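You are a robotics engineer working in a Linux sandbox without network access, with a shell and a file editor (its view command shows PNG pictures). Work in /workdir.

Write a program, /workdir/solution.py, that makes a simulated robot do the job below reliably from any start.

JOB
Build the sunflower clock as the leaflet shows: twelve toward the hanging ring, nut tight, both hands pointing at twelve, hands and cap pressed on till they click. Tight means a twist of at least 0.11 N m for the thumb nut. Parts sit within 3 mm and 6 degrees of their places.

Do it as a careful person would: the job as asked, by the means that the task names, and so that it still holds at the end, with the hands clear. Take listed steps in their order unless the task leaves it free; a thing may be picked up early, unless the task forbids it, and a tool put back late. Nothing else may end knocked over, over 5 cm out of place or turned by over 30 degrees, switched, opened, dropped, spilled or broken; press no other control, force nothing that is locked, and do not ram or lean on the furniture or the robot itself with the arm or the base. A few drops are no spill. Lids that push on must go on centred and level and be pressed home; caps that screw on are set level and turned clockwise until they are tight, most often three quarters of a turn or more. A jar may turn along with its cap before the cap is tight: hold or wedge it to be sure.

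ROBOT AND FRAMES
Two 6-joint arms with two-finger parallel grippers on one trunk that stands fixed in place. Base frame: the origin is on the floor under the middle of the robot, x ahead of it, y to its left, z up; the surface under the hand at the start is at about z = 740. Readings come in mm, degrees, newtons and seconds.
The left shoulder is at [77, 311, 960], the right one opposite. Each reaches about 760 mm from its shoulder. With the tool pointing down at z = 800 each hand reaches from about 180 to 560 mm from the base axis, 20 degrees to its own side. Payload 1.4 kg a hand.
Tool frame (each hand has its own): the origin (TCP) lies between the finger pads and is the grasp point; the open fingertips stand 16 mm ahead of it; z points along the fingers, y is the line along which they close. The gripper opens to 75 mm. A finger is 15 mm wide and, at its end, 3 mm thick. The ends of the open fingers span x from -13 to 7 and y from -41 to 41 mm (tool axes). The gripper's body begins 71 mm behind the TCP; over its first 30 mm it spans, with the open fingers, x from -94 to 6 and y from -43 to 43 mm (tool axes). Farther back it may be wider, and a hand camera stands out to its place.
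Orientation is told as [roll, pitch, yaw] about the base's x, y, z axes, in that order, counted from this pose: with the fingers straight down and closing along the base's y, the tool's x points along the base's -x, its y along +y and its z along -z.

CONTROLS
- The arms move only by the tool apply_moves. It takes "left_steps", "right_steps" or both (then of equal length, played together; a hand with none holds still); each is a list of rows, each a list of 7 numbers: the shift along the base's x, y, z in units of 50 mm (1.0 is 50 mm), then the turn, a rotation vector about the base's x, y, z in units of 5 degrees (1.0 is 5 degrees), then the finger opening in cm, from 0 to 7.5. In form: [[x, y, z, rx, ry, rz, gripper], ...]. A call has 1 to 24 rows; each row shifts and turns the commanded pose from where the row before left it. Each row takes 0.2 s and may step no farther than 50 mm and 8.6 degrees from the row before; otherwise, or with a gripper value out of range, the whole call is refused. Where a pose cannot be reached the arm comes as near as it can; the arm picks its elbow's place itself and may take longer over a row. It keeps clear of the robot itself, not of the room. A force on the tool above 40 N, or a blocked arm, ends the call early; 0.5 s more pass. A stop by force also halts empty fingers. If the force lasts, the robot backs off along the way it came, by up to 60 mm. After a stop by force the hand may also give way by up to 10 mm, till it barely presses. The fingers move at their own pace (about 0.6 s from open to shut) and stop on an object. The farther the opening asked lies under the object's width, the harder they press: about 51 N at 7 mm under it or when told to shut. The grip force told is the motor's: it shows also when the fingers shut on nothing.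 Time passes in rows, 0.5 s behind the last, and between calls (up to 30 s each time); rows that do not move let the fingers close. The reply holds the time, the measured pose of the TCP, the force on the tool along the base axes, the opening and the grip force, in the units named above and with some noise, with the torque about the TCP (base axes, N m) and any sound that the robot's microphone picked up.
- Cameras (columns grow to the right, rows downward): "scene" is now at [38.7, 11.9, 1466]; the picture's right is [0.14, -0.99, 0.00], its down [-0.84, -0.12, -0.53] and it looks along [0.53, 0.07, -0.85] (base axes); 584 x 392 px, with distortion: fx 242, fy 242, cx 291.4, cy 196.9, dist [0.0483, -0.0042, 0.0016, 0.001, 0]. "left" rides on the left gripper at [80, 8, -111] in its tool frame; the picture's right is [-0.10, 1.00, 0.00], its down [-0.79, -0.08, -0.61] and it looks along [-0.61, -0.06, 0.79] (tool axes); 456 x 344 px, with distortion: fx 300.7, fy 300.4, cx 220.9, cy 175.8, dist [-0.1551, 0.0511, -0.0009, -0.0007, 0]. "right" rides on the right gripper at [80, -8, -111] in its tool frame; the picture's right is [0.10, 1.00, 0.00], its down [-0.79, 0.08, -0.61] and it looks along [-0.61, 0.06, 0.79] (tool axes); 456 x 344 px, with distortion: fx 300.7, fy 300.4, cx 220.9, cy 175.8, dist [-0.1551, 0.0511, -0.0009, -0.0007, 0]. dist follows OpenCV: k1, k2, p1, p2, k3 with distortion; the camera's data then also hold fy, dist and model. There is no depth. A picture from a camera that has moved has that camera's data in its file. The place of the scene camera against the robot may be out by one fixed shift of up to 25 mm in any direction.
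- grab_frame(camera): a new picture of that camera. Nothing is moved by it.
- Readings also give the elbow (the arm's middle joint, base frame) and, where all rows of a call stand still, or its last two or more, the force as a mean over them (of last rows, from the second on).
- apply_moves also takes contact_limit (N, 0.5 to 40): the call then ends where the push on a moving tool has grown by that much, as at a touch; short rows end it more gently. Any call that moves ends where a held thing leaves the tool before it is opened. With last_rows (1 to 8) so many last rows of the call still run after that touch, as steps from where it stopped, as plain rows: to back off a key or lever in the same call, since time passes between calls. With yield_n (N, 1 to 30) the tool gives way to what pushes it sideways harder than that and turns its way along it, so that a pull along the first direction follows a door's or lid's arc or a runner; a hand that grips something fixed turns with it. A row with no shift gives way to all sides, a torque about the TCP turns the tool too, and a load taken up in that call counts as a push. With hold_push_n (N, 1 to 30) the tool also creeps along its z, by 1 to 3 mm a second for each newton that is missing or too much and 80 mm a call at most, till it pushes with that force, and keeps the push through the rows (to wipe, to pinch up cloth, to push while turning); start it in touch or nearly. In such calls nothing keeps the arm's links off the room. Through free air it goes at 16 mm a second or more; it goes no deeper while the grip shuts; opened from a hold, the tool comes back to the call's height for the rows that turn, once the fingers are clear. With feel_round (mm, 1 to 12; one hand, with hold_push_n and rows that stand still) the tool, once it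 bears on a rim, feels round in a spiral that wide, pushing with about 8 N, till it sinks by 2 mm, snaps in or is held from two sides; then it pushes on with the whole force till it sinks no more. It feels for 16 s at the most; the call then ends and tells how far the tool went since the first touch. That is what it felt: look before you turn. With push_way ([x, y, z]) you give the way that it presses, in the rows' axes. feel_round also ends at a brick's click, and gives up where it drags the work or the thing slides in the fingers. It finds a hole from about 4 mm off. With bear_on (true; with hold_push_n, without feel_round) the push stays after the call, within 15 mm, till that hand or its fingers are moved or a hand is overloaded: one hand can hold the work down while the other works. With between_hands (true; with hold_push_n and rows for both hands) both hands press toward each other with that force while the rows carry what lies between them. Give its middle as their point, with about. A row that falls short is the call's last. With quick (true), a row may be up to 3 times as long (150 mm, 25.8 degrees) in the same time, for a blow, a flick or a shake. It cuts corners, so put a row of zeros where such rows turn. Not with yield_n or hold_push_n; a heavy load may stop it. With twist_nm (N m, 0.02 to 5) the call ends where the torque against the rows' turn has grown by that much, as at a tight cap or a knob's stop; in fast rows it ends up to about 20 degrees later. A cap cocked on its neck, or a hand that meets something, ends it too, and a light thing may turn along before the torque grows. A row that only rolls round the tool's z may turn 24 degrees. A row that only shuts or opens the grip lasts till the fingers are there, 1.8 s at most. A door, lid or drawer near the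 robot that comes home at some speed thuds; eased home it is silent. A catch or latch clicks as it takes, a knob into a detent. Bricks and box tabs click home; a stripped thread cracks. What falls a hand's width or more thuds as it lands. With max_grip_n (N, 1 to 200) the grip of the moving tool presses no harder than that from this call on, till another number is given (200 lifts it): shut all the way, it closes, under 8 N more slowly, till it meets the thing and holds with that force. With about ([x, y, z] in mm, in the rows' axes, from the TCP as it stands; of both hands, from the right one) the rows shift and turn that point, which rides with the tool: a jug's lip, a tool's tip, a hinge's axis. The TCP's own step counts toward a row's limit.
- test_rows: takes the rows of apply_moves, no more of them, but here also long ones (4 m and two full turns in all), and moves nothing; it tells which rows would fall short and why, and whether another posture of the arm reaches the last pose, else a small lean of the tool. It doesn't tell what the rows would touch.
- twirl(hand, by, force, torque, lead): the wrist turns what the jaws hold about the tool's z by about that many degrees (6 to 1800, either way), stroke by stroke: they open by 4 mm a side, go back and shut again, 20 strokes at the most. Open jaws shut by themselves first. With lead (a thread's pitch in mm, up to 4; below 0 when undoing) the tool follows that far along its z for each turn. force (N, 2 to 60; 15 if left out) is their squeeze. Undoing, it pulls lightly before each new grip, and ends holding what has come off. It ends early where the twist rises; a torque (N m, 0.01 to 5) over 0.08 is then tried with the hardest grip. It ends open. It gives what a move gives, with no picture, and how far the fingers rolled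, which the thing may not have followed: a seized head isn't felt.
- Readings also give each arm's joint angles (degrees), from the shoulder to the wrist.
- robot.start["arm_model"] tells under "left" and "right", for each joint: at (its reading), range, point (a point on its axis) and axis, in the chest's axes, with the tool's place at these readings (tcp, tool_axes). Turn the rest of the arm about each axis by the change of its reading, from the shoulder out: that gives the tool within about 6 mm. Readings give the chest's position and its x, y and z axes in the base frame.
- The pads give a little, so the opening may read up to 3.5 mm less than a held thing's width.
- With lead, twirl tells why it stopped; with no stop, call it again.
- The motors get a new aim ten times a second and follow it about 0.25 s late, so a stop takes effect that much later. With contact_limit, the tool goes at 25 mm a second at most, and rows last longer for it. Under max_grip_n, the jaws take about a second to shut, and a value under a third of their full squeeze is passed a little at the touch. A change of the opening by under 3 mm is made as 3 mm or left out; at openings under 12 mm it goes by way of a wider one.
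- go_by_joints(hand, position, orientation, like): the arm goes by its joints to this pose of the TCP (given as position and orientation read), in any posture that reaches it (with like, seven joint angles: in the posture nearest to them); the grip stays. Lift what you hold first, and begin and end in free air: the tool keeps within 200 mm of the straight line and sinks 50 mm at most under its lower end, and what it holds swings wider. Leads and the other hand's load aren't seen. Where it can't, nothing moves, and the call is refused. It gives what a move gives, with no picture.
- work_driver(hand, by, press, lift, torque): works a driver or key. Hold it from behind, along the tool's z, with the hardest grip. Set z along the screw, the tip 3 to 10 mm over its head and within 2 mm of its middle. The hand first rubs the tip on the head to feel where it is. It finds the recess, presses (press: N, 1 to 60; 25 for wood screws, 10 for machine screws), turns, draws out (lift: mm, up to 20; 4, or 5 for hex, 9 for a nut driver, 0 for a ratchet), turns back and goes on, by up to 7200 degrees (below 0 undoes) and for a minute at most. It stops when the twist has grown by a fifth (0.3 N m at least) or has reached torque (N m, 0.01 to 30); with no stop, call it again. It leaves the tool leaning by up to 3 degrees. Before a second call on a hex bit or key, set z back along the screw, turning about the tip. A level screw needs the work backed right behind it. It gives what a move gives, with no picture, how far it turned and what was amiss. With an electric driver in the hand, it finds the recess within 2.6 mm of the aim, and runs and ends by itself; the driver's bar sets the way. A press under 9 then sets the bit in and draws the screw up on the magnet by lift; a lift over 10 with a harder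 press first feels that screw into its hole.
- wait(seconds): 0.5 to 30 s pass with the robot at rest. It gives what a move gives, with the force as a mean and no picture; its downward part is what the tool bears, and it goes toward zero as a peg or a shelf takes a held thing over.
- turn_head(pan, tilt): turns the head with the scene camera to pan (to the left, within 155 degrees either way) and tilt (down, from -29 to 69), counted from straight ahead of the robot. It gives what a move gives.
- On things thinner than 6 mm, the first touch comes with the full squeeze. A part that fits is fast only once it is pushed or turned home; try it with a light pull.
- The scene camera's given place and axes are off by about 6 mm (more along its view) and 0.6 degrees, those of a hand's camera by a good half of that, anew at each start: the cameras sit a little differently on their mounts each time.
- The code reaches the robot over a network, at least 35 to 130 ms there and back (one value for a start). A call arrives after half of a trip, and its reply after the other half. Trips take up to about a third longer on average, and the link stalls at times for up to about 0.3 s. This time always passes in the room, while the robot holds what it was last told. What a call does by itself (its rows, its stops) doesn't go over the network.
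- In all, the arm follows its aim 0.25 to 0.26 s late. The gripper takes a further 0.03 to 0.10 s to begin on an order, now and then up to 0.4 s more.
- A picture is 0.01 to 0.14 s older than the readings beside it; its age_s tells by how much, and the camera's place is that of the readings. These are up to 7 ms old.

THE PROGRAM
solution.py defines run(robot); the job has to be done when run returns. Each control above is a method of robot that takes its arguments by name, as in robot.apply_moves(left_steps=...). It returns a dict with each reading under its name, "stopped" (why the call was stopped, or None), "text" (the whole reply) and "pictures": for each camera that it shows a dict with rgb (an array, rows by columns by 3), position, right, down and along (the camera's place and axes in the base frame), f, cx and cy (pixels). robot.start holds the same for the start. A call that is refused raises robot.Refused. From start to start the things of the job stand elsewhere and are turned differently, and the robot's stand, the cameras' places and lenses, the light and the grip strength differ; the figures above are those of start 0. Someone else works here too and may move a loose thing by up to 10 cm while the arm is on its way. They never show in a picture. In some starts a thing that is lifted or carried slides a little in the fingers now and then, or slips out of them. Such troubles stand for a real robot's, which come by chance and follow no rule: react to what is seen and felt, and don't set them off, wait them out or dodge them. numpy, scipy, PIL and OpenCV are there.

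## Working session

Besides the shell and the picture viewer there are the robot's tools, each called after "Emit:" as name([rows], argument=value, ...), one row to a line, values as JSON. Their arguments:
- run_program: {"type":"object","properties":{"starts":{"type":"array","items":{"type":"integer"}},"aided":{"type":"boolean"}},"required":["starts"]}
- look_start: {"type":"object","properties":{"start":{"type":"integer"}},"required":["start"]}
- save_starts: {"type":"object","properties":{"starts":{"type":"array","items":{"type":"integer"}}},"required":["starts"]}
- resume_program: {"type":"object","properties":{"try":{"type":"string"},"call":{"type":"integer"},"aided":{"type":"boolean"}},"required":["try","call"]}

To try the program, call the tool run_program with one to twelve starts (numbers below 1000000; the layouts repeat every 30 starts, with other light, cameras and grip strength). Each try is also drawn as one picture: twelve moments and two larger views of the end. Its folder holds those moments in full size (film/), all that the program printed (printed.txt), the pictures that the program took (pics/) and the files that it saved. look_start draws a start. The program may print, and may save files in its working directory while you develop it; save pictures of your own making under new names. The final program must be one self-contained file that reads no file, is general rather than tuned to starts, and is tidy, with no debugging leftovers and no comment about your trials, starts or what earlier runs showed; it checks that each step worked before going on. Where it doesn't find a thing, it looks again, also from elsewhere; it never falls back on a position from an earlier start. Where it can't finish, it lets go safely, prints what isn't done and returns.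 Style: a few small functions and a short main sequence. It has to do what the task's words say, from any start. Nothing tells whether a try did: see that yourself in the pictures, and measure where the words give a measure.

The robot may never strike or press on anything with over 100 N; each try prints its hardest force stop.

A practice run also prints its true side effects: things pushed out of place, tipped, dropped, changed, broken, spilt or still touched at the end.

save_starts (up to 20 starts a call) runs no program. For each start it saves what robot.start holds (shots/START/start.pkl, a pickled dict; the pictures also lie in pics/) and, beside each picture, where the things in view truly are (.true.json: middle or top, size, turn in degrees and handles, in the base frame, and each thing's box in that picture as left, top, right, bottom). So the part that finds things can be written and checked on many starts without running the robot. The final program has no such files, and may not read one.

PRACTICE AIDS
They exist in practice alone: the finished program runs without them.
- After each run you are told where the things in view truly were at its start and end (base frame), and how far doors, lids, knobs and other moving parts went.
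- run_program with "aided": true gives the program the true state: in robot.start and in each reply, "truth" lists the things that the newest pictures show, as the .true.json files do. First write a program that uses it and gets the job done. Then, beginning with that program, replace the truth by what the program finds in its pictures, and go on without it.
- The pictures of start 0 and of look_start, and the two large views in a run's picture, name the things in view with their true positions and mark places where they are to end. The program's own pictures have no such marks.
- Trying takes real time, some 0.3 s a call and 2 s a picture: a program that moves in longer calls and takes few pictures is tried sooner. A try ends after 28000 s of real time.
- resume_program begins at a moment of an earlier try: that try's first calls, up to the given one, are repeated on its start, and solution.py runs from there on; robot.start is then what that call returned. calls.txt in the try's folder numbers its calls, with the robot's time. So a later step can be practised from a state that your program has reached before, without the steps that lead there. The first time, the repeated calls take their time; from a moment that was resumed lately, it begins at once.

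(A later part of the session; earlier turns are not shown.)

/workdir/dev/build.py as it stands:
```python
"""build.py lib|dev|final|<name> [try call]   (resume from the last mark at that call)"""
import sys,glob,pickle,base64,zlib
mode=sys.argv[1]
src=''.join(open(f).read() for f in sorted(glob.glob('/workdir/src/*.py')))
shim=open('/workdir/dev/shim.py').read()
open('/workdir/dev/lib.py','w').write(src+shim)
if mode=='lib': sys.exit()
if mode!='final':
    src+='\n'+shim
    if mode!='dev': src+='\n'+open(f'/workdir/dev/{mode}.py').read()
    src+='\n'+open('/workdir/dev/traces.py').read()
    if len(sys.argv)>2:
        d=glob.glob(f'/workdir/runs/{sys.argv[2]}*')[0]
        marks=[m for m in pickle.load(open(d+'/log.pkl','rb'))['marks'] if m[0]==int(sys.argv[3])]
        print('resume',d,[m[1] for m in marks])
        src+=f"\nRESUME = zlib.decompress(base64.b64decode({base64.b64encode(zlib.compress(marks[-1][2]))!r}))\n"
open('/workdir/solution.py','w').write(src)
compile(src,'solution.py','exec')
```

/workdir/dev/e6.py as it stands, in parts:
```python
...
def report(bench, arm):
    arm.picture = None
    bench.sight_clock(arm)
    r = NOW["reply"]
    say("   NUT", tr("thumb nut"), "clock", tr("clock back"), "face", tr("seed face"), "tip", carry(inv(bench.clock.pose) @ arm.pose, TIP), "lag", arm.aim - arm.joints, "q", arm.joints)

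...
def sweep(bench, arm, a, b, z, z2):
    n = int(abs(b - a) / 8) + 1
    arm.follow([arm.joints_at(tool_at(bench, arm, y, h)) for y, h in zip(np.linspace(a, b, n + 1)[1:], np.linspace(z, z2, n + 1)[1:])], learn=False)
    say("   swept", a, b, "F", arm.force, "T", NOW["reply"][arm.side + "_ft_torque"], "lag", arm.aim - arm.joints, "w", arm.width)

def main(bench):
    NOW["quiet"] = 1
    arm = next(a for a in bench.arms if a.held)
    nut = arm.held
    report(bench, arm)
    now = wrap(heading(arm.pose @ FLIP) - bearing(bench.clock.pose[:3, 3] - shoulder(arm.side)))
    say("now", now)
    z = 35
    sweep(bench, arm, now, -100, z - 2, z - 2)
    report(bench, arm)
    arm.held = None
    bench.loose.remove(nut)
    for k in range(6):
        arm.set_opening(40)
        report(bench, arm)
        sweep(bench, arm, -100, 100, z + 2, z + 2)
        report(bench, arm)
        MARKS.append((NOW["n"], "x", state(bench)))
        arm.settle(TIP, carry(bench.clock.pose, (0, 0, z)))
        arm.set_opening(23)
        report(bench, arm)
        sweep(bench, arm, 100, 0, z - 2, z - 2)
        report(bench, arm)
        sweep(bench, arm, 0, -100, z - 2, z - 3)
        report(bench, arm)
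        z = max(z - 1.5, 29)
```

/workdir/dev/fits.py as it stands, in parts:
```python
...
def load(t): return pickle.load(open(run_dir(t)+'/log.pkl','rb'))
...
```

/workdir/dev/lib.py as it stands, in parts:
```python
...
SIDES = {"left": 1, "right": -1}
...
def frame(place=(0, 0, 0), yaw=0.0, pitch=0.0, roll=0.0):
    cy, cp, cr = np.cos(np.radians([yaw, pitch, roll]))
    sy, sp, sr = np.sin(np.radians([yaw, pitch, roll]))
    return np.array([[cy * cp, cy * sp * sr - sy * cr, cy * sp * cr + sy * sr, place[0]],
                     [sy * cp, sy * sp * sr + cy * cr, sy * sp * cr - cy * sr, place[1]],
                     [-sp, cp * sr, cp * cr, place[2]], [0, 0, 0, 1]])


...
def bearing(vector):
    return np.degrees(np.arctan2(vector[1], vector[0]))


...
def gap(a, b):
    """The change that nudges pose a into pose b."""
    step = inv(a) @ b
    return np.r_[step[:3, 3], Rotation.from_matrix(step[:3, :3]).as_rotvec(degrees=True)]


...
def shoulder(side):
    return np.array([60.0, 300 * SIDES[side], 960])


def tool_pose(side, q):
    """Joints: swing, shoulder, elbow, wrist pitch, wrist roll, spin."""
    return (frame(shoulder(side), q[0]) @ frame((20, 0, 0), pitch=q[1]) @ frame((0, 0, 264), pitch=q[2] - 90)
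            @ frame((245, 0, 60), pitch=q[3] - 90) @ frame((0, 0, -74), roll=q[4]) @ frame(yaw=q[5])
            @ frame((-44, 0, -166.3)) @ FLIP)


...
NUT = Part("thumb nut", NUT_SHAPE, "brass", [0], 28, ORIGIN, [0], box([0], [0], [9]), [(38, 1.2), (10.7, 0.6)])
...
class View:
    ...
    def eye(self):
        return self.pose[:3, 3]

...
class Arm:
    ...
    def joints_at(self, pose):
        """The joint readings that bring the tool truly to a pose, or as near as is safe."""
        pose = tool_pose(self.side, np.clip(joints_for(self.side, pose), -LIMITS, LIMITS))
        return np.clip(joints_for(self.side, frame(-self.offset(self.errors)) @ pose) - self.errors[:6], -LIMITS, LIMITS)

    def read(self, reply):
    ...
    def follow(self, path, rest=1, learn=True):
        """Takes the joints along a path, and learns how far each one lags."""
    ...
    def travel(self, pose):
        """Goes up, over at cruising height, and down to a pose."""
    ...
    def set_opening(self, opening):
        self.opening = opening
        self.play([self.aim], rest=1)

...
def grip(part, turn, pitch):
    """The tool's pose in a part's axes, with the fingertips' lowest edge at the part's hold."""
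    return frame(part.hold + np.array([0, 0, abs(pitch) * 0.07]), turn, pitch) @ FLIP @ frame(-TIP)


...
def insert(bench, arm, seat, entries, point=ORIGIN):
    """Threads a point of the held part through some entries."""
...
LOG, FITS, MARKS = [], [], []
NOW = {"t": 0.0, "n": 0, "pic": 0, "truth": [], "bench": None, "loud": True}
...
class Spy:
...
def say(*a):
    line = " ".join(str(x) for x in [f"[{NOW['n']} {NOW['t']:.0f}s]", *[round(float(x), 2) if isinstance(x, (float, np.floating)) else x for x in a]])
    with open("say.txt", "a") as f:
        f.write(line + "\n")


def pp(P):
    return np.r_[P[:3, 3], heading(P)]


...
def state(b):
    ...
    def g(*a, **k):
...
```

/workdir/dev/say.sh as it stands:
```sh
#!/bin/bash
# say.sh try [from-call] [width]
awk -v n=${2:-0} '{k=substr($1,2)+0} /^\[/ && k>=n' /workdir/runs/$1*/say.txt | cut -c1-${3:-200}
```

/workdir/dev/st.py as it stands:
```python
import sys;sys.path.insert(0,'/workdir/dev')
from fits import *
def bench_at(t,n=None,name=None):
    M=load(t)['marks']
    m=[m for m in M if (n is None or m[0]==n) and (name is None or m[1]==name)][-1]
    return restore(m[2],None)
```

```bash
cd /workdir && bash dev/say.sh 023 0 290 | grep -v edge
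```

```text
[316 330s]    NUT ([452.0, 28.0, 814.0], -146.0, 0) clock ([465.0, 28.0, 794.0], -87.0, 0) face ([452.0, 28.0, 791.0], -86.0, 1) tip [ 0.2 -0.4 37.7] lag [-0.1  3.3  0.1 -2.5  1.1 -0.7] q [-35.2  46.9  72.9  44.9  -2.1  -3.6]
[316 330s] now -6.44
[317 334s]    swept -6.44 -100 F [ 6.5 -3.9  1.9] T [-0.09, 0.1, 0.08] lag [-0.3 -1.6  1.4 -1.1 -0.2 -1.8] w 25.9
[318 334s]    NUT ([453.0, 28.0, 814.0], 121.0, 0) clock ([465.0, 29.0, 794.0], -87.0, 0) face ([453.0, 28.0, 791.0], -86.0, 1) tip [ 0.1 -0.  37.4] lag [-0.2 -1.4  1.  -1.  -0.3 -1.6] q [-38.4  49.6  67.5  61.3  -6.3 -93. ]
[320 336s]    NUT ([453.0, 28.0, 814.0], 121.0, 0) clock ([465.0, 29.0, 794.0], -87.0, 0) face ([453.0, 28.0, 791.0], -86.0, 1) tip [ 0.4 -1.7 37. ] lag [-0.1 -1.4  0.9 -0.8 -0.3 -1.1] q [-38.6  49.6  67.6  61.1  -6.3 -93.6]
[322 343s]    swept -100 100 F [ 8.1 -5.5 -1.2] T [-0.01, 0.11, -0.05] lag [ 0.5 -2.3  0.9 -0.3  0.8  0.9] w 40.0
[323 343s]    NUT ([453.0, 28.0, 814.0], 121.0, 0) clock ([465.0, 29.0, 794.0], -87.0, 0) face ([453.0, 28.0, 791.0], -86.0, 1) tip [-1.7 -1.9 36.3] lag [ 0.4 -2.1  0.5 -0.2  0.8  0.8] q [-31.4  49.9  67.3  61.7   4.4  98.9]
[330 349s]    NUT ([452.0, 29.0, 814.0], 121.0, 0) clock ([464.0, 29.0, 794.0], -87.0, 0) face ([452.0, 29.0, 791.0], -86.0, 1) tip [ 1.5  2.6 34.9] lag [-0.1  1.  -0.3  0.8 -0.5  0.2] q [-31.6  49.9  67.8  61.6   5.8  99.5]
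[331 353s]    swept 100 0 F [-9.3  4.8  1. ] T [0.07, -0.12, 0.08] lag [-0.1  1.1 -0.7  1.4 -0.5 -1.4] w 27.0
[332 353s]    NUT ([452.0, 29.0, 814.0], 21.0, 0) clock ([464.0, 29.0, 794.0], -87.0, 0) face ([452.0, 29.0, 791.0], -86.0, 1) tip [ 2.3 -1.7 34.4] lag [-0.   1.2 -0.9  1.4 -0.5 -1.3] q [-35.   57.7  53.5  61.8  -1.1   3.1]
[333 357s]    swept 0 -100 F [ 7.  -4.5 -0.3] T [-0.01, 0.11, 0.1] lag [-0.2 -1.8  1.  -0.5 -0.  -1. ] w 27.0
[334 357s]    NUT ([452.0, 29.0, 813.0], -80.0, 0) clock ([464.0, 29.0, 794.0], -87.0, 0) face ([452.0, 29.0, 791.0], -86.0, 1) tip [-1.9 -1.8 34.1] lag [-0.2 -1.6  0.7 -0.4 -0.  -1.1] q [-38.6  49.2  68.9  60.3  -6.6 -93.6]
[336 358s]    NUT ([452.0, 29.0, 813.0], -80.0, 0) clock ([464.0, 29.0, 794.0], -87.0, 0) face ([452.0, 29.0, 791.0], -86.0, 1) tip [-1.8 -2.  34.2] lag [-0.2 -1.6  0.7 -0.4 -0.1 -0.8] q [-38.7  49.2  68.9  60.3  -6.6 -93.8]
[338 365s]    swept -100 100 F [ 8.3 -5.5 -1.1] T [-0.02, 0.03, -0.07] lag [ 0.4 -2.4  0.9 -0.4  0.7  1.2] w 40.0
[339 365s]    NUT ([452.0, 29.0, 813.0], -80.0, 0) clock ([464.0, 29.0, 794.0], -87.0, 0) face ([452.0, 29.0, 791.0], -86.0, 1) tip [-2.5 -0.4 34.7] lag [ 0.4 -2.2  0.7 -0.4  0.7  1.1] q [-31.4  49.8  67.8  61.4   4.5  98.6]
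[344 369s]    NUT ([452.0, 28.0, 813.0], -80.0, 0) clock ([464.0, 29.0, 794.0], -87.0, 0) face ([452.0, 29.0, 791.0], -86.0, 1) tip [ 1.4  2.  34.8] lag [-0.1  1.  -0.2 -1.1  0.7  0.6] q [-31.6  49.9  67.9  61.2   5.7  99.1]
[345 373s]    swept 100 0 F [-8.6  6.   0.5] T [0.04, -0.15, 0.11] lag [-0.1  1.4 -0.9  1.2 -0.5 -1.5] w 26.6
[346 373s]    NUT ([452.0, 29.0, 813.0], -177.0, 0) clock ([464.0, 29.0, 794.0], -87.0, 0) face ([452.0, 29.0, 791.0], -86.0, 1) tip [ 1.7 -1.4 34.4] lag [-0.   1.4 -1.   1.2 -0.5 -1.4] q [-34.9  57.9  53.2  62.   -1.1   3.1]
[347 376s]    swept 0 -100 F [ 5.5 -4.8  0.6] T [-0.13, -0.05, 0.09] lag [-0.2 -1.9  1.4 -0.9 -0.  -1.6] w 26.6
[348 376s]    NUT ([452.0, 29.0, 812.0], 84.0, 0) clock ([464.0, 29.0, 794.0], -87.0, 0) face ([452.0, 29.0, 791.0], -86.0, 1) tip [-1.4 -1.5 34. ] lag [-0.2 -1.6  1.  -0.8 -0.1 -1.5] q [-38.5  49.5  68.5  60.5  -6.6 -93.2]
[350 378s]    NUT ([452.0, 29.0, 812.0], 84.0, 0) clock ([464.0, 29.0, 794.0], -87.0, 0) face ([452.0, 29.0, 791.0], -86.0, 1) tip [-1.2 -1.7 33.7] lag [-0.2 -1.6  1.  -0.8 -0.  -0.6] q [-38.6  49.5  68.4  60.6  -6.6 -94.1]
[352 385s]    swept -100 100 F [ 7.8 -6.  -0.6] T [-0.04, 0.09, -0.08] lag [ 0.4 -2.4  1.1 -0.6  0.7  1.3] w 39.6
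[353 385s]    NUT ([452.0, 29.0, 812.0], 84.0, 0) clock ([464.0, 29.0, 794.0], -87.0, 0) face ([452.0, 29.0, 791.0], -86.0, 1) tip [-1.4 -0.1 33.7] lag [ 0.3 -2.3  0.9 -0.6  0.7  1.2] q [-31.3  50.   67.5  61.4   4.5  98.5]
[358 389s]    NUT ([452.0, 29.0, 812.0], 83.0, 0) clock ([464.0, 29.0, 794.0], -87.0, 0) face ([452.0, 29.0, 791.0], -86.0, 1) tip [ 1.   1.7 33. ] lag [-0.1  0.9 -0.2 -0.9  1.   0.4] q [-31.5  50.3  67.6  61.3   5.3  99.3]
[359 393s]    swept 100 0 F [-9.9  4.4 -0.3] T [0.09, -0.19, 0.11] lag [ 0.   1.  -0.3  0.6 -0.7 -1.7] w 26.3
[360 393s]    NUT ([452.0, 29.0, 812.0], -17.0, 0) clock ([464.0, 29.0, 794.0], -87.0, 0) face ([452.0, 29.0, 791.0], -86.0, 1) tip [ 1.4 -1.2 32.7] lag [ 0.1  1.1 -0.4  0.6 -0.7 -1.6] q [-34.9  58.4  52.6  62.5  -0.9   3.3]
[361 396s]    swept 0 -100 F [ 7.1 -4.9  0.3] T [-0.23, 0.01, 0.09] lag [-0.2 -1.7  1.1 -0.5 -0.  -1.6] w 26.3
[362 396s]    NUT ([452.0, 29.0, 812.0], -117.0, 0) clock ([464.0, 29.0, 794.0], -87.0, 0) face ([452.0, 29.0, 791.0], -86.0, 1) tip [-1.3 -1.2 32.3] lag [-0.1 -1.5  0.6 -0.4 -0.1 -1.5] q [-38.6  49.4  69.   59.9  -6.5 -93.2]
[364 398s]    NUT ([452.0, 29.0, 812.0], -117.0, 0) clock ([464.0, 29.0, 794.0], -87.0, 0) face ([452.0, 29.0, 791.0], -86.0, 1) tip [-0.9 -1.7 32.2] lag [-0.1 -1.5  0.7 -0.5 -0.1 -0.6] q [-38.5  49.5  68.9  60.   -6.5 -94.1]
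[366 404s]    swept -100 100 F [ 8.  -6.3 -0.2] T [-0.06, 0.05, -0.06] lag [ 0.4 -2.7  1.9 -1.1  0.7  1.1] w 40.3
[367 404s]    NUT ([452.0, 29.0, 812.0], -117.0, 0) clock ([464.0, 29.0, 794.0], -87.0, 0) face ([452.0, 29.0, 791.0], -86.0, 1) tip [-0.3 -1.2 33. ] lag [ 0.3 -2.6  1.8 -1.1  0.7  1.1] q [-31.3  50.5  66.8  61.7   4.5  98.6]
[373 410s]    NUT ([453.0, 28.0, 812.0], -117.0, 0) clock ([465.0, 29.0, 794.0], -87.0, 0) face ([452.0, 29.0, 791.0], -86.0, 1) tip [ 1.   1.9 32.8] lag [-0.1  1.1 -0.3 -1.2  0.7  0.5] q [-31.5  50.7  66.9  61.9   5.4  99.2]
[374 413s]    swept 100 0 F [-7.2  4.3 -0.4] T [0.16, -0.07, 0.06] lag [-0.   0.7  0.5 -0.1 -0.6 -1.4] w 27.0
[375 413s]    NUT ([453.0, 28.0, 811.0], 143.0, 0) clock ([465.0, 29.0, 794.0], -87.0, 0) face ([452.0, 29.0, 791.0], -86.0, 1) tip [ 1.5 -1.2 32.4] lag [ 0.   0.9  0.3  0.  -0.6 -1.3] q [-34.9  58.7  52.1  62.8  -1.    3. ]
[376 417s]    swept 0 -100 F [ 6.3 -2.7  1.1] T [-0.13, -0.09, 0.1] lag [-0.1 -2.1  2.  -1.5 -0.1 -1.9] w 27.0
[377 417s]    NUT ([453.0, 28.0, 811.0], 43.0, 0) clock ([465.0, 29.0, 794.0], -87.0, 0) face ([452.0, 29.0, 791.0], -86.0, 1) tip [-1.3 -1.3 32. ] lag [-0.1 -1.9  1.6 -1.4 -0.2 -1.7] q [-38.6  50.1  67.9  60.7  -6.4 -93. ]
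[379 418s]    NUT ([453.0, 28.0, 811.0], 43.0, 0) clock ([465.0, 29.0, 794.0], -87.0, 0) face ([452.0, 29.0, 791.0], -86.0, 1) tip [-0.  -2.4 31.4] lag [-0.1 -1.8  1.3 -0.9 -0.2 -0.5] q [-38.5  50.   68.2  60.3  -6.5 -94.2]
[381 425s]    swept -100 100 F [ 8.5 -4.5 -1.4] T [-0.03, 0.04, -0.06] lag [ 0.4 -3.   2.7 -1.4  0.6  1.1] w 40.0
[382 425s]    NUT ([453.0, 28.0, 811.0], 43.0, 0) clock ([465.0, 29.0, 794.0], -87.0, 0) face ([452.0, 29.0, 791.0], -86.0, 1) tip [ 1.3 -2.1 32.9] lag [ 0.4 -2.8  2.4 -1.4  0.6  1. ] q [-31.3  50.8  66.2  61.7   4.6  98.7]
[389 431s]    NUT ([452.0, 29.0, 811.0], 43.0, 0) clock ([464.0, 29.0, 794.0], -87.0, 0) face ([452.0, 29.0, 791.0], -86.0, 1) tip [ 1.2  2.8 31.6] lag [-0.1  1.2 -0.3 -0.7 -0.6  0.4] q [-31.5  51.9  65.   63.7   5.5  99.3]
[390 435s]    swept 100 0 F [-5.6  4.2  0.1] T [0.13, -0.03, 0.09] lag [ 0.   0.6  0.6  0.  -0.7 -1.6] w 26.6
[391 435s]    NUT ([452.0, 29.0, 810.0], -54.0, 0) clock ([464.0, 29.0, 794.0], -87.0, 0) face ([452.0, 29.0, 791.0], -86.0, 1) tip [ 2.3 -1.8 31.1] lag [ 0.   0.8  0.5  0.  -0.7 -1.5] q [-35.   58.8  52.2  62.4  -0.9   3.2]
[392 439s]    swept 0 -100 F [ 6.1 -4.7  0.9] T [-0.05, 0.06, 0.11] lag [-0.  -1.8  1.5 -1.1 -0.2 -1.7] w 26.3
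[393 439s]    NUT ([452.0, 29.0, 810.0], -153.0, 0) clock ([464.0, 29.0, 794.0], -87.0, 0) face ([452.0, 29.0, 791.0], -86.0, 1) tip [-2.  -1.9 30.6] lag [-0.  -1.5  1.  -0.9 -0.2 -1.6] q [-38.7  49.7  68.9  60.   -6.4 -93.1]
[395 440s]    NUT ([452.0, 29.0, 810.0], -153.0, 0) clock ([464.0, 29.0, 794.0], -87.0, 0) face ([452.0, 29.0, 791.0], -86.0, 1) tip [-0.9 -2.8 30. ] lag [-0.1 -1.6  1.  -0.7 -0.2 -0.6] q [-38.7  49.8  68.8  59.7  -6.4 -94.1]
[397 447s]    swept -100 100 F [ 8.2 -4.7 -0.8] T [-0.03, 0.09, -0.07] lag [ 0.4 -2.6  1.9 -1.2  0.8  1.2] w 40.3
[398 447s]    NUT ([452.0, 29.0, 810.0], -153.0, 0) clock ([464.0, 29.0, 794.0], -87.0, 0) face ([452.0, 29.0, 791.0], -86.0, 1) tip [-1.2 -0.8 32.8] lag [ 0.3 -2.4  1.6 -1.2  0.8  1.1] q [-31.3  50.4  67.1  61.6   4.4  98.6]
[405 453s]    NUT ([452.0, 29.0, 810.0], -153.0, 0) clock ([464.0, 29.0, 794.0], -87.0, 0) face ([452.0, 29.0, 791.0], -86.0, 1) tip [ 1.   2.6 32.1] lag [-0.1  0.6  0.8 -0.4 -0.7  0.3] q [-31.4  52.3  64.2  64.8   5.2  99.4]
[406 457s]    swept 100 0 F [-7.1  3.9  0.5] T [0.21, -0.04, 0.07] lag [ 0.   0.4  1.2 -0.3 -0.7 -1.6] w 26.6
[407 457s]    NUT ([452.0, 29.0, 809.0], 106.0, 0) clock ([464.0, 29.0, 794.0], -87.0, 0) face ([452.0, 29.0, 791.0], -86.0, 1) tip [ 1.9 -1.6 31.5] lag [ 0.   0.5  1.1 -0.4 -0.7 -1.4] q [-34.9  58.6  52.4  62.4  -0.9   3.1]
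[408 461s]    swept 0 -100 F [ 4.8 -2.   0.5] T [-0.2, -0.11, 0.06] lag [-0.1 -2.1  2.1 -1.7 -0.2 -1.9] w 26.6
[409 461s]    NUT ([452.0, 29.0, 809.0], 5.0, 0) clock ([464.0, 29.0, 794.0], -87.0, 0) face ([452.0, 29.0, 791.0], -86.0, 1) tip [-1.8 -1.6 31.2] lag [-0.  -1.9  1.7 -1.6 -0.2 -1.8] q [-38.6  50.   68.2  60.6  -6.4 -92.9]
```

```bash
cd /workdir && python - <<'E'
s=open('dev/e6.py').read()
s=s[:s.index('def main')]+'''def main(bench):
    NOW["quiet"] = 1
    arm = bench.arms[0]
    z = 31
    for k in range(6):
        arm.set_opening(40)
        sweep(bench, arm, -100, 100, z + 2, z + 2)
        report(bench, arm)
        MARKS.append((NOW["n"], "x", state(bench)))
        arm.set_opening(23)
        say("grip", NOW["reply"]["left_finger_force"])
        for a in range(100, -100, -50):
            sweep(bench, arm, a, a - 50, z - 1, z - 1)
            report(bench, arm)
'''
open('dev/e7.py','w').write(s)
E
python dev/build.py e7 023 409
```

```text
resume /workdir/runs/023_start0 ['end']
```

Emit:
resume_program(try="023_start0", call=409, aided=true)

```text
start 0: the program ran to its end; ended at 573 s after 75 calls; force stops 0; side effects: sc nut is still touched; picture: runs/024_start0/film.png
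truly, at the start (base frame, mm): clock back middle [546.0, 107.0, 794.0], turned -90.0 degrees; wooden petal middle [350.0, 313.0, 751.0], turned 137.0 degrees; wooden petal middle [330.0, 401.0, 750.0], turned 1.0 degrees; wooden petal middle [565.0, 330.0, 754.0], turned 90.0 degrees; wooden petal middle [640.0, 330.0, 754.0], turned 90.0 degrees; wooden petal middle [447.0, -310.0, 754.0], turned -60.0 degrees; wooden petal middle [409.0, -93.0, 754.0], turned 107.0 degrees; wooden petal middle [561.0, 504.0, 754.0], turned -82.0 degrees; wooden petal middle [688.0, 460.0, 754.0], turned -3.0 degrees; seed face middle [608.0, -134.0, 758.0], turned -90.0 degrees; thumb nut middle [485.0, 437.0, 753.0], turned -90.0 degrees; hour hand middle [438.0, -228.0, 753.0], turned -90.0 degrees; minute hand middle [558.0, -254.0, 753.0], turned -90.0 degrees; end cap middle [434.0, 357.0, 755.0], turned 126.0 degrees; sunflower clock parts board middle [534.0, 107.0, 744.0], turned -90.0 degrees; sponge middle [485.0, -555.0, 896.0]
truly, at the end (base frame, mm): clock back middle [471.0, 29.0, 794.0], turned -127.0 degrees; wooden petal middle [329.0, 401.0, 750.0], turned 1.0 degrees; wooden petal middle [388.0, -5.0, 778.0], turned -151.0 degrees; wooden petal middle [439.0, -44.0, 778.0], turned -106.0 degrees; wooden petal middle [561.0, 505.0, 754.0], turned -82.0 degrees; wooden petal middle [689.0, 460.0, 754.0], turned -3.0 degrees; seed face middle [461.0, 37.0, 791.0], turned -127.0 degrees; thumb nut middle [462.0, 36.0, 805.0], turned 6.0 degrees; hour hand middle [438.0, -228.0, 753.0], turned -90.0 degrees; minute hand middle [558.0, -253.0, 753.0], turned -90.0 degrees; sunflower clock parts board middle [534.0, 107.0, 744.0], turned -90.0 degrees; coffee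 bean beaker middle [340.0, -650.0, 920.0], turned 90.0 degrees; sponge middle [485.0, -555.0, 896.0]; sunflower clock leaflet middle [825.0, 117.0, 873.0], turned -89.0 degrees
^^^^
  File "solution.py", line 1394, in sweep
    arm.follow([arm.joints_at(tool_at(bench, arm, y, h)) for y, h in zip(np.linspace(a, b, n + 1)[1:], np.linspace(z, z2, n + 1)[1:])], learn=False)
    ~~~~~~~~~~^^^^^^^^^^^^^^^^^^^^^^^^^^^^^^^^^^^^^^^^^^^^^^^^^^^^^^^^^^^^^^^^^^^^^^^^^^^^^^^^^^^^^^^^^^^^^^^^^^^^^^^^^^^^^^^^^^^^^^^^^^^^^^^^^^^^^^
  File "solution.py", line 580, in follow
    self.play(aims, rest)
    ~~~~~~~~~^^^^^^^^^^^^
  File "solution.py", line 569, in play
    raise Missed(f"the {self.side} arm was stopped: {reply['stopped']}")
<run_path>.Missed: the left arm was stopped: stopped in row 8 (left hand): the held thing left the tool; the commanded pose is now the measured one

calls 484 sim 572.8 real 234 cpu 5
```

```bash
cd /workdir && bash dev/say.sh 024 0 170 | grep -v edge | sed 's/face (.*) tip/tip/'
```

```text
[412 469s]    swept -100 100 F [ 8.2 -5.  -1. ] T [-0.01, 0.05, -0.06] lag [ 0.5 -2.9  2.4 -1.4  0.6  1.2] w 39.6
[413 469s]    NUT ([452.0, 29.0, 809.0], 5.0, 0) clock ([464.0, 29.0, 794.0], -87.0, 0) tip [ 0.1 -1.6 33.9] lag [ 0.4 -2.7  2.2 -1.
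[414 470s] grip 25.0
[415 473s]    swept 100 50 F [-9.3  4.5  0.7] T [0.19, 0.06, 0.05] lag [ 0.1  0.   1.2 -1.2 -0.2 -1.5] w 27.0
[416 473s]    NUT ([452.0, 29.0, 809.0], -44.0, 0) clock ([465.0, 29.0, 794.0], -87.0, 0) tip [-1.2 -0.3 33.7] lag [-0.   0.2  1.  -
[417 475s]    swept 50 0 F [-9.6  6.8 -0.5] T [0.21, -0.12, 0.06] lag [ 0.1  0.4  0.8 -0.7 -0.8 -1.5] w 27.0
[418 475s]    NUT ([452.0, 29.0, 809.0], -94.0, 0) clock ([465.0, 29.0, 794.0], -87.0, 0) tip [-1.2  0.6 33.7] lag [ 0.1  0.5  0.6 -
[419 477s]    swept 0 -50 F [ 4.9 -3.4 -0.8] T [0.06, -0.27, 0.06] lag [-0.1 -2.7  2.8 -2.2 -0.9 -1.8] w 27.0
[420 477s]    NUT ([452.0, 29.0, 808.0], -144.0, 0) clock ([465.0, 29.0, 794.0], -87.0, 0) tip [-0.2  1.3 33.5] lag [-0.1 -2.5  2.4 
[421 480s]    swept -50 -100 F [ 6.5 -5.4  1. ] T [-0.18, -0.14, 0.05] lag [-0.2 -2.4  1.9 -1.3 -0.6 -1.7] w 27.0
[422 480s]    NUT ([452.0, 29.0, 808.0], 166.0, 0) clock ([465.0, 29.0, 794.0], -87.0, 0) tip [ 1.   1.  33.2] lag [-0.2 -2.1  1.4 -
[425 488s]    swept -100 100 F [ 7.1 -5.7 -1.6] T [-0.04, 0.06, -0.07] lag [ 0.3 -3.   2.5 -1.5  0.7  1.3] w 40.0
[426 488s]    NUT ([452.0, 29.0, 808.0], 168.0, 0) clock ([465.0, 29.0, 794.0], -87.0, 0) tip [ 0.3 -1.2 34.4] lag [ 0.2 -2.8  2.3 -
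[427 489s] grip 24.8
[428 492s]    swept 100 50 F [-11.2   5.1   0.1] T [0.09, -0.06, 0.09] lag [ 0.1  0.1  1.1 -1.2 -0.3 -1.6] w 26.3
[429 492s]    NUT ([453.0, 29.0, 808.0], 120.0, 0) clock ([465.0, 29.0, 794.0], -87.0, 0) tip [-0.8 -0.2 34. ] lag [ 0.1  0.2  1.  -
[430 494s]    swept 50 0 F [-7.6  5.5 -0.1] T [0.23, -0.08, 0.09] lag [-0.   0.2  1.3 -1.1 -0.8 -1.4] w 26.3
[431 494s]    NUT ([453.0, 29.0, 808.0], 70.0, 0) clock ([465.0, 29.0, 794.0], -87.0, 0) tip [-1.   0.4 34. ] lag [-0.   0.3  1.1 -1
[432 496s]    swept 0 -50 F [ 6.4 -6.6  2. ] T [0.1, -0.22, 0.08] lag [-0.1 -2.5  2.6 -2.1 -0.8 -1.7] w 26.3
[433 496s]    NUT ([453.0, 29.0, 808.0], 21.0, 0) clock ([465.0, 29.0, 794.0], -87.0, 0) tip [-0.1  1.  33.8] lag [-0.1 -2.3  2.2 -1
[434 498s]    swept -50 -100 F [ 6.1 -4.7  0.1] T [-0.17, -0.14, 0.06] lag [-0.3 -2.5  2.3 -1.7 -0.4 -1.8] w 26.3
[435 498s]    NUT ([453.0, 29.0, 807.0], -29.0, 0) clock ([465.0, 29.0, 794.0], -87.0, 0) tip [ 0.8  0.8 33.6] lag [-0.2 -2.3  1.9 -
[438 507s]    swept -100 100 F [ 9.2 -5.7  0.3] T [-0.02, 0.1, -0.08] lag [ 0.4 -3.1  2.6 -1.5  0.6  1.1] w 40.3
[439 507s]    NUT ([453.0, 28.0, 807.0], -29.0, 0) clock ([465.0, 29.0, 794.0], -87.0, 0) tip [-0.1 -1.1 33.6] lag [ 0.3 -2.9  2.2 -
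[440 508s] grip 25.0
[441 510s]    swept 100 50 F [-8.5  4.2  0.2] T [0.22, 0.07, 0.11] lag [ 0.1 -0.3  1.6 -1.6 -0.3 -1.6] w 27.0
[442 510s]    NUT ([454.0, 28.0, 807.0], -79.0, 0) clock ([466.0, 29.0, 794.0], -87.0, 0) tip [-0.9 -0.1 33.2] lag [ 0.  -0.1  1.4 -
[443 513s]    swept 50 0 F [-10.4   6.7   0.1] T [0.13, -0.15, 0.09] lag [ 0.1  0.2  1.1 -0.9 -0.9 -1.5] w 27.0
[444 513s]    NUT ([454.0, 28.0, 807.0], -129.0, 0) clock ([466.0, 29.0, 794.0], -87.0, 0) tip [-1.   0.3 33.2] lag [ 0.1  0.3  1.  
[445 515s]    swept 0 -50 F [ 6.7 -6.   0.1] T [0.1, -0.07, 0.08] lag [-0.2 -2.4  2.1 -1.7 -0.6 -1. ] w 27.0
[446 515s]    NUT ([454.0, 28.0, 807.0], -179.0, 0) clock ([466.0, 29.0, 794.0], -87.0, 0) tip [-0.2  1.  33. ] lag [-0.2 -2.2  1.8 
[447 518s]    swept -50 -100 F [ 7.8 -4.6  0.3] T [-0.11, 0.0, 0.05] lag [-0.3 -2.6  2.3 -1.8 -0.3 -1.3] w 27.0
[448 518s]    NUT ([454.0, 28.0, 807.0], 131.0, 0) clock ([466.0, 29.0, 794.0], -87.0, 0) tip [ 0.8  0.6 32.7] lag [-0.3 -2.4  1.9 -
[451 526s]    swept -100 100 F [ 8.1 -5.4 -0.7] T [-0.04, 0.03, -0.06] lag [ 0.3 -3.6  3.5 -1.9  0.6  1.2] w 40.0
[452 526s]    NUT ([454.0, 28.0, 807.0], 131.0, 0) clock ([466.0, 29.0, 794.0], -87.0, 0) tip [ 2.3 -1.9 33.2] lag [ 0.3 -3.4  3.1 -
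[453 527s] grip 25.1
[454 530s]    swept 100 50 F [-8.3  4.2 -0.6] T [0.18, 0.03, 0.07] lag [ 0.  -0.6  2.3 -1.8 -0.4 -1.6] w 26.6
[455 530s]    NUT ([455.0, 29.0, 806.0], 83.0, 0) clock ([468.0, 29.0, 794.0], -89.0, 0) tip [-0.4 -0.  33.1] lag [-0.  -0.5  2.1 -1
[456 532s]    swept 50 0 F [-9.3  5.1  0.1] T [0.14, -0.04, 0.08] lag [-0.1  0.   1.4 -1.  -0.8 -1.6] w 26.6
[457 532s]    NUT ([455.0, 29.0, 806.0], 33.0, 0) clock ([468.0, 29.0, 794.0], -89.0, 0) tip [-0.7  0.1 33.1] lag [-0.   0.1  1.2 -1
[458 535s]    swept 0 -50 F [ 6.2 -5.7  0.9] T [0.04, -0.21, 0.09] lag [-0.2 -2.7  2.7 -2.1 -0.7 -1.6] w 26.6
[459 535s]    NUT ([455.0, 29.0, 806.0], -16.0, 0) clock ([468.0, 29.0, 794.0], -89.0, 0) tip [-0.1  0.6 32.8] lag [-0.2 -2.6  2.4 -
[460 537s]    swept -50 -100 F [ 7.7 -4.8  0.9] T [-0.17, -0.08, 0.07] lag [-0.4 -2.6  2.3 -1.7 -0.1 -1.6] w 26.6
[461 537s]    NUT ([455.0, 29.0, 806.0], -65.0, 0) clock ([468.0, 29.0, 794.0], -89.0, 0) tip [ 0.4  0.5 32.6] lag [-0.3 -2.4  1.9 -
[464 545s]    swept -100 100 F [ 8.7 -5.6 -0.3] T [-0.02, 0.1, -0.04] lag [ 0.4 -3.5  3.4 -2.2  0.5  1.1] w 39.6
[465 545s]    NUT ([456.0, 28.0, 806.0], -66.0, 0) clock ([468.0, 29.0, 794.0], -89.0, 0) tip [ 0.2 -1.3 33.9] lag [ 0.4 -3.4  3.2 -
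[466 546s] grip 24.9
[467 549s]    swept 100 50 F [-8.7  3.9 -0.8] T [0.19, 0.05, 0.1] lag [ 0.1 -0.3  1.8 -1.6 -0.4 -1.7] w 26.3
[468 549s]    NUT ([456.0, 28.0, 806.0], -116.0, 0) clock ([469.0, 29.0, 794.0], -89.0, 0) tip [-0.1 -0.2 33.7] lag [ 0.1 -0.3  1.8 
[469 551s]    swept 50 0 F [-10.5   5.7   1. ] T [0.14, -0.15, 0.07] lag [ 0.   0.   1.5 -1.1 -0.9 -1.4] w 26.3
[470 551s]    NUT ([456.0, 28.0, 805.0], -167.0, 0) clock ([469.0, 29.0, 794.0], -89.0, 0) tip [-0.4  0.1 33.6] lag [ 0.1  0.2  1.3 
[471 554s]    swept 0 -50 F [ 3.7 -2.7  0. ] T [0.0, -0.2, 0.06] lag [-0.3 -2.2  2.  -1.5 -0.3 -1.4] w 26.3
[472 554s]    NUT ([456.0, 28.0, 805.0], 143.0, 0) clock ([469.0, 29.0, 794.0], -89.0, 0) tip [-0.1  0.4 33.3] lag [-0.3 -2.1  1.7 -
[473 556s]    swept -50 -100 F [ 7.9 -6.6  0.7] T [0.06, 0.13, 0.11] lag [-0.4 -2.5  2.2 -1.7 -0.  -1.1] w 26.3
[474 556s]    NUT ([456.0, 28.0, 805.0], 93.0, 0) clock ([469.0, 29.0, 794.0], -89.0, 0) tip [ 0.3  0.4 33.2] lag [-0.4 -2.2  1.7 -1
[477 564s]    swept -100 100 F [ 7.8 -4.6 -0.8] T [-0.05, 0.05, -0.04] lag [ 0.3 -3.6  3.6 -1.9  0.5  1.2] w 40.3
[478 564s]    NUT ([456.0, 28.0, 805.0], 92.0, 0) clock ([469.0, 29.0, 794.0], -89.0, 0) tip [ 3.  -1.7 34. ] lag [ 0.2 -3.3  3.2 -1
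[479 565s] grip 24.9
[480 568s]    swept 100 50 F [-6.9  2.9  0.3] T [0.1, 0.01, 0.24] lag [-0.2  0.2  1.  -0.6 -0.6 -2.4] w 27.0
[481 568s]    NUT ([461.0, 32.0, 805.0], 47.0, 0) clock ([473.0, 30.0, 794.0], -97.0, 0) tip [ 0.3  0.2 33.3] lag [-0.3  0.3  0.9 -0
[482 570s]    swept 50 0 F [-10.8   6.7  -0.9] T [0.03, -0.08, 0.3] lag [-0.5  0.5  0.7  0.  -1.  -2.6] w 26.3
[483 570s]    NUT ([462.0, 35.0, 805.0], 15.0, 0) clock ([472.0, 28.0, 794.0], -127.0, 0) tip [ 1.9 -1.6 33.7] lag [-0.5  0.5  0.7 
[484 573s]    >> apply_moves stopped in row 8 (left hand): the held thing left the tool; the commanded pose is now the measured one
[484 573s] Traceback (most recent call last):
```

```bash
cd /workdir
cat > dev/drift.py <<'E'
import sys;sys.path.insert(0,'/workdir/dev')
from st import *
K=np.array([80,80,80,20,20,10])*np.radians(1)
for t in sys.argv[1:]:
  L=load(t)['log']
  for i,(n,name,kw,r,st) in enumerate(L):
    if name!='apply_moves' or i+1==len(L): continue
    side='left' if 'left_steps' in kw else 'right';s=SIDES[side]
    a=r[side+'_joint angles'];q=np.array([-s*a[0],a[1],a[3],a[4],s*(a[5]-90),s*a[6]])
    aim=L[i+1][4][side=='right'][0] if L[i+1][1]!='apply_moves' else None
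    aim=st[side=='right'][0]
    P=tool_pose(side,q)
    J=np.column_stack([np.r_[P[:3,:3]@g[:3]/1000,P[:3,:3]@np.radians(g[3:])]/np.radians(1e-3) for g in (gap(P,tool_pose(side,q+1e-3*e)) for e in np.eye(6))])
    real=-J.T@np.r_[r[side+'_wrist_force'],r[side+'_ft_torque']]/K
    d=aim-q-real
    print(t,n,side[0],len(kw[side+'_steps']),'lag',aim-q,'real',real,'drift',(J@np.radians(d))[:3]*1000,np.degrees((J@np.radians(d))[3:]))
E
python dev/drift.py 022 023 024 | awk 'NR%3==0' | cut -c1-170
```

```text
022 219 l 2 lag [ 0.1  1.  -0.6 -0.4 -0.7 -0.9] real [-0.1 -0.4 -1.1 -3.7 -0.2 -0.2] drift [-14.8  11.5 -13.9] [ 2.7  4.4 -0.5]
022 225 l 2 lag [ 0.1  1.4  0.2 -0.4  0.6 -0.8] real [-0.   0.6  0.3 -0.3  0.2 -0.1] drift [ 1.1  2.4 -6.1] [ 0.8  0.2 -0.4]
022 231 l 2 lag [-0.   1.  -0.1 -0.3 -0.7 -0.5] real [-0.2 -0.5 -1.  -3.2 -0.4 -0.2] drift [-16.1  12.  -16.7] [ 2.8  4.5 -0.2]
022 237 l 2 lag [-0.1  1.1  0.   1.2 -0.7 -0.5] real [-0.1  0.2 -0.6 -2.9 -0.1 -0.6] drift [-19.9  11.8 -10.8] [2.8 5.  0. ]
022 243 l 2 lag [ 0.1  1.1  0.1  1.8 -0.7 -0.5] real [-0.1  0.4 -0.3 -2.1 -0.1 -0.2] drift [-17.   11.3  -8.5] [ 2.5  4.4 -0.3]
022 249 l 2 lag [-0.   1.1  0.1  2.5 -0.8 -0.4] real [-0.   1.5  1.6  3.7 -0.1 -0.2] drift [10.1 -9.5 10. ] [-2.3 -2.1 -0.4]
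022 255 l 2 lag [ 0.   1.9  0.   2.7 -0.8 -0.4] real [-0.2  1.  -0.  -2.2 -0.2 -0.1] drift [-18.7  13.7  -8.4] [ 2.9  5.1 -0.1]
022 261 l 2 lag [-0.1  2.  -2.   2.7  1.1  0.7] real [ 0.  -0.8 -1.9 -5.9  0.1  0.3] drift [-34.   25.4 -22.8] [7.2 8.7 0.5]
022 267 l 2 lag [-0.   1.9  0.2  3.8  1.2  0.5] real [-0.1  1.9  1.6  2.6  0.1  0.6] drift [3.9 2.2 5.5] [ 0.8 -0.7  0.2]
022 273 l 2 lag [0.  1.9 0.1 4.8 1.5 0.6] real [ 0.2 -0.5 -1.3 -4.3  0.5  0.1] drift [-41.1  30.9 -26. ] [ 8.2 10.   0.5]
022 279 l 3 lag [ 0.3 -2.1  0.8  0.2 -0.7 -0.7] real [ 0.1  0.5  2.1  7.2  0.1 -0.4] drift [ 34.6 -24.9  30.6] [-6.9 -8.6 -0.3]
022 285 l 2 lag [-0.1  0.9  0.1 -1.   1.  -0.7] real [-0.2 -0.7 -1.4 -4.2 -0.1 -0.5] drift [-17.6  18.3 -20.6] [4.5 4.5 0.3]
022 291 l 2 lag [ 0.   0.9  0.1 -0.5 -0.5 -0.5] real [ 0.   0.1 -0.4 -1.7 -0.1 -0.4] drift [-8.3  4.5 -9. ] [ 1.1  2.2 -0.2]
022 297 l 2 lag [-0.1  1.3  0.1  1.2 -0.8 -0.5] real [-0.1  0.1 -0.4 -1.6 -0.3  0. ] drift [-14.3   9.4 -13.2] [ 2.3  3.9 -0.6]
022 303 l 2 lag [-0.   1.7  0.1 -1.   0.9 -0.5] real [-0.3  0.9 -0.2 -3.  -0.2 -0.3] drift [-6.9 11.6 -9.1] [2.8 2.  0.4]
022 309 l 2 lag [-0.   2.1  0.2 -1.3  1.  -0.5] real [ 0.2  1.7  0.5 -1.7  0.6 -0.3] drift [-0.3  0.4 -1.8] [ 0.6  0.  -0.2]
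023 317 l 15 lag [-0.3 -1.6  1.4 -1.1 -0.2 -1.8] real [-0.3  1.3  2.   5.2 -0.2  1.4] drift [ 30.3 -24.2  26.6] [-6.2 -8.  -3.2]
023 322 l 4 lag [ 0.5 -2.3  0.9 -0.3  0.8  0.9] real [-0.   0.5  1.8  6.5  0.3 -2.1] drift [ 39.7 -17.   27.8] [-5.2 -9.4  3.5]
023 326 l 2 lag [ 0.   0.8  0.  -0.9  0.9  0.4] real [-0.2 -0.4 -1.4 -4.9 -0.3  1.8] drift [-21.   19.4 -17.7] [ 4.6  5.1 -1.1]
023 329 l 2 lag [-0.   0.8 -0.   0.7 -0.5  0.2] real [ 0.3 -0.  -0.6 -2.4  0.3  1.1] drift [-19.4   5.5  -9.7] [ 1.7  4.4 -1.2]
023 335 l 2 lag [-0.2 -1.8  1.  -0.5 -0.  -0.7] real [0.2 0.6 1.5 4.9 0.1 1.5] drift [ 23.4 -24.   22.3] [-5.4 -6.7 -2.7]
023 340 l 2 lag [ 0.1  0.9  0.1 -0.9  0.8  0.6] real [-0.3 -0.2 -1.  -3.9 -0.4  1.5] drift [-14.6  17.8 -14.6] [ 3.9  3.8 -0.4]
023 343 l 2 lag [-0.   0.9  0.1 -1.2  0.7  0.5] real [ 0.2 -0.3 -1.8 -6.6  0.4  2.4] drift [-32.3  18.7 -19.4] [ 4.8  7.2 -2.1]
023 349 l 2 lag [-0.2 -1.9  1.3 -0.8 -0.  -0.6] real [ 0.   0.6  1.6  5.2 -0.1  1.6] drift [ 25.8 -23.   22. ] [-5.5 -7.1 -2.4]
023 354 l 2 lag [ 0.2  0.8  0.1 -0.8  0.7  0.3] real [ 0.1 -0.6 -1.9 -6.5  0.1  2.6] drift [-32.8  23.1 -21.8] [ 5.4  7.7 -2.2]
023 357 l 2 lag [-0.1  0.8  0.  -1.   1.   0.3] real [ 0.2 -0.6 -1.6 -5.4  0.3  1.8] drift [-27.5  15.9 -19.3] [ 4.5  6.  -1.8]
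023 363 l 2 lag [-0.2 -1.7  1.  -0.6 -0.  -0.6] real [ 0.   0.8  1.8  5.6 -0.1  1.6] drift [ 29.  -24.6  24.4] [-5.9 -7.7 -2.3]
023 368 l 2 lag [ 0.1  0.9  0.1 -1.   0.9  0.4] real [ 0.1 -1.  -2.1 -6.7  0.   2.6] drift [-35.   24.1 -27.4] [ 6.   8.2 -2.2]
023 371 l 2 lag [ 0.   0.9  0.  -1.2  0.8  0.4] real [ 0.3 -0.5 -1.5 -5.3  0.5  2.1] drift [-26.7  14.  -18.8] [ 4.   5.9 -2. ]
023 376 l 15 lag [-0.2 -2.1  2.  -1.4 -0.1 -1.9] real [-0.6  1.1  1.8  5.1 -0.8  1.2] drift [ 31.7 -18.4  25.9] [-5.5 -8.2 -2.6]
023 381 l 4 lag [ 0.5 -2.9  2.6 -1.4  0.6  1.1] real [-0.4  0.4  1.8  6.6 -0.3 -2.1] drift [ 39.7 -12.4  24.9] [-4.9 -9.7  4. ]
023 385 l 2 lag [ 0.1  0.9  0.5 -1.7  0.9  0.5] real [ 0.3 -1.1 -2.1 -6.6  0.3  2.8] drift [-35.1  20.9 -28.3] [ 5.6  7.9 -2.6]
023 388 l 2 lag [-0.1  1.   0.1 -0.8 -0.6  0.4] real [ 0.1 -0.1 -1.1 -4.3 -0.2  1.6] drift [-22.1  10.9 -13.7] [ 2.7  5.2 -1.3]
023 394 l 2 lag [-0.1 -1.8  1.3 -0.8 -0.1 -0.6] real [0.3 0.4 1.5 5.3 0.2 1.7] drift [ 23.8 -24.6  19.5] [-5.6 -6.7 -2.7]
023 399 l 2 lag [ 0.2  1.1  0.1 -1.4  0.7  0.3] real [-0.  -1.2 -2.3 -7.2 -0.2  2.8] drift [-36.3  27.2 -31.4] [ 6.4  8.8 -2.2]
023 402 l 2 lag [-0.1  0.5  0.9 -1.9  0.8  0.3] real [ 0.2 -0.9 -1.6 -4.9  0.2  1.9] drift [-26.6  15.6 -23.3] [ 4.2  5.8 -1.9]
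023 406 l 15 lag [ 0.   0.4  1.2 -0.3 -0.7 -1.6] real [ 0.3 -0.7 -1.6 -5.9 -0.1 -0.4] drift [-34.4  20.3 -18.9] [ 5.1  8.  -1.5]
024 411 l 24 lag [ 0.7 -5.7  7.2 -1.7  0.8 25.5] real [ 0.   0.8  1.9  6.4  0.4 -2. ] drift [ 37.4 -21.7  29.1] [-6.8 -9.2 28.1]
024 415 l 9 lag [ 0.1  0.   1.2 -1.2 -0.2 -1.5] real [ 0.5 -0.9 -2.1 -7.6  0.3  1.6] drift [-42.3  21.6 -18.9] [ 5.4  9.2 -3.6]
024 421 l 8 lag [-0.2 -2.4  1.9 -1.3 -0.6 -1.7] real [0.2 1.3 2.2 6.6 0.2 2. ] drift [ 32.7 -33.6  31.1] [-8.1 -9.1 -4.1]
024 425 l 4 lag [ 0.3 -3.   2.6 -1.5  0.7  1.3] real [ 0.3  0.3  1.6  6.1  0.6 -1.8] drift [ 32.7 -18.6  23.7] [-5.3 -8.8  3.1]
024 430 l 8 lag [-0.   0.1  1.4 -1.1 -0.8 -1.4] real [-0.1 -1.  -1.9 -6.7 -0.8 -0.2] drift [-33.8  25.2 -20.2] [ 5.8  8.2 -1.1]
024 436 l 2 lag [-0.2 -2.5  2.3 -1.  -0.4 -0.9] real [-0.1  0.6  1.7  5.8 -0.5  2. ] drift [ 27.2 -22.9  24.3] [-5.9 -7.7 -3. ]
024 440 l 2 lag [ 0.3 -3.1  2.5 -1.7  0.6  0.6] real [ 0.2  0.4  0.9  3.   0.4 -0.7] drift [19.  -9.2 21.8] [-3.3 -5.9  1.5]
024 445 l 8 lag [-0.2 -2.4  2.1 -1.7 -0.6 -1. ] real [0.3 0.9 1.8 6.3 0.  1.1] drift [ 30.2 -29.2  23.6] [-7.1 -8.6 -2.6]
024 450 l 24 lag [ 0.5 -5.8  7.6 -1.9  0.7 24.6] real [-0.2  0.6  1.9  7.1  0.1 -2.1] drift [ 39.1 -21.3  27.3] [-6.8 -9.7 27.3]
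024 454 l 9 lag [-0.  -0.6  2.3 -1.8 -0.4 -1.6] real [ 0.4 -1.2 -2.  -6.8 -0.   1.4] drift [-40.2  21.1 -21.6] [ 5.1  8.7 -3.4]
024 460 l 8 lag [-0.4 -2.6  2.3 -1.7 -0.1 -1.6] real [-0.2  1.3  2.2  6.8 -0.3  2. ] drift [ 37.  -30.1  31.9] [ -7.6 -10.1  -3.7]
024 464 l 4 lag [ 0.4 -3.5  3.5 -2.2  0.5  1.1] real [-0.1  0.8  2.1  7.   0.3 -2.3] drift [ 41.2 -18.6  30.2] [ -6.3 -10.7   3.9]
024 469 l 8 lag [ 0.1 -0.   1.5 -1.1 -0.9 -1.4] real [ 0.4 -0.8 -2.1 -8.2  0.1 -0.5] drift [-43.3  23.6 -18.2] [ 5.8 10.  -1.4]
024 475 l 2 lag [-0.4 -2.5  1.8 -0.9 -0.  -0.5] real [-0.   0.3  1.4  5.2 -0.1  1.6] drift [ 23.1 -22.4  21.2] [-5.2 -6.9 -2.5]
024 479 l 2 lag [ 0.3 -3.2  2.8 -1.9  0.5  0.6] real [ 0.1  0.4  0.8  2.5  0.3 -0.6] drift [17.  -6.8 21.1] [-3.  -5.4  1.5]
```

```bash
cd /workdir && tail -5 runs/024*/calls.txt | cut -c1-600; python - <<'E'
import sys;sys.path.insert(0,'/workdir/dev')
from st import *
L=load('024')['log']
print(L[-2][3]['text'])
print(L[-3][3]['text'])
print(L[1][3]['text'])
E
```

```text
480 567.6 s apply_moves
481 567.6 s grab_frame
482 569.9 s apply_moves
483 570.0 s grab_frame
484 572.8 s apply_moves
taken
t: 569.9
left_position: [460.3, 27.1, 823.7]
left_orientation: [-1.0, -6.4, -29.3]
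left_wrist_force: [-10.8, 6.7, -0.9]
left_ft_torque: [0.03, -0.08, 0.3]
left_width: 26.3
left_finger_force: 22.4
left_joint angles: [33.7, 60.5, 0.0, 48.5, 64.6, 89.4, 4.3]
left_elbow: [268.0, 161.1, 1089.9]
right_position: [249.2, -458.9, 1029.1]
right_orientation: [-8.0, -22.8, -0.1]
right_wrist_force: [0.4, 0.5, 0.0]
right_ft_torque: [-0.01, -0.05, -0.03]
right_width: 48.5
right_finger_force: 0.1
right_joint angles: [-39.2, -17.8, 0.0, 109.1, 65.8, 82.3, -35.9]
right_elbow: [13.0, -260.8, 1211.0]
left joints allow a turn about the tool's z of: [120.0, -120.0]
chest position: [-0.1, -0.1, 960.0]
chest axes: [[1.0, 0.0, 0.0], [0.0, 1.0, 0.0], [0.0, 0.0, 1.0]]
head pan, tilt: [5.0, 58.0]
t: 467.3
left_position: [452.7, 23.8, 825.0]
left_orientation: [-1.5, -5.0, 42.8]
left_wrist_force: [7.7, -5.3, -0.3]
left_ft_torque: [-0.06, 0.07, -0.05]
left_width: 39.6
left_finger_force: 0.1
left_joint angles: [31.6, 53.4, 0.0, 61.6, 62.2, 94.4, 74.2]
left_elbow: [258.1, 178.0, 1117.1]
right_position: [249.2, -459.3, 1028.9]
right_orientation: [-8.1, -22.8, -0.2]
right_wrist_force: [0.2, 0.6, 0.0]
right_ft_torque: [-0.02, 0.02, -0.05]
right_width: 48.5
right_finger_force: 0.0
right_joint angles: [-39.2, -17.8, 0.0, 109.1, 65.7, 82.5, -35.8]
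right_elbow: [12.9, -261.9, 1211.1]
left joints allow a turn about the tool's z of: [200.0, -40.0]
chest position: [-0.1, -0.1, 960.0]
chest axes: [[1.0, 0.0, 0.0], [0.0, 1.0, 0.0], [0.0, 0.0, 1.0]]
head pan, tilt: [5.0, 58.0]
```

```bash
cd /workdir && cat > dev/e8.py <<'E'
def main(bench):
    arm = bench.arms[0]
    robot = bench.robot
    c = np.array([455, 26, 900.0])
    def at(yaw): return frame(c, bearing(c - shoulder("left")) + yaw) @ grip(NUT, 0, -5)
    def sweep(a, b):
        n = int(abs(b - a) / 8) + 1
        arm.follow([arm.joints_at(at(y)) for y in np.linspace(a, b, n + 1)[1:]], learn=False)
        say("swept", b, "lag", arm.aim - arm.joints, "q", arm.joints)
    arm.travel(at(-100))
    for k in range(5):
        sweep(-100, 100)
        sweep(100, -100)
    for k in range(3):
        arm.read(robot.apply_moves(left_steps=[[0, 0, 0.0049, 0, 0, 0.0049 * 2, 7.5]] * 24)); say("tiny", pp(arm.pose))
    for k in range(3):
        arm.read(robot.apply_moves(left_steps=[[0, 0, 0.0149, 0, 0, 0.0149 * 2, 7.5]] * 24)); say("small", pp(arm.pose))
E
python dev/build.py e8
```

```text
(no output)
```

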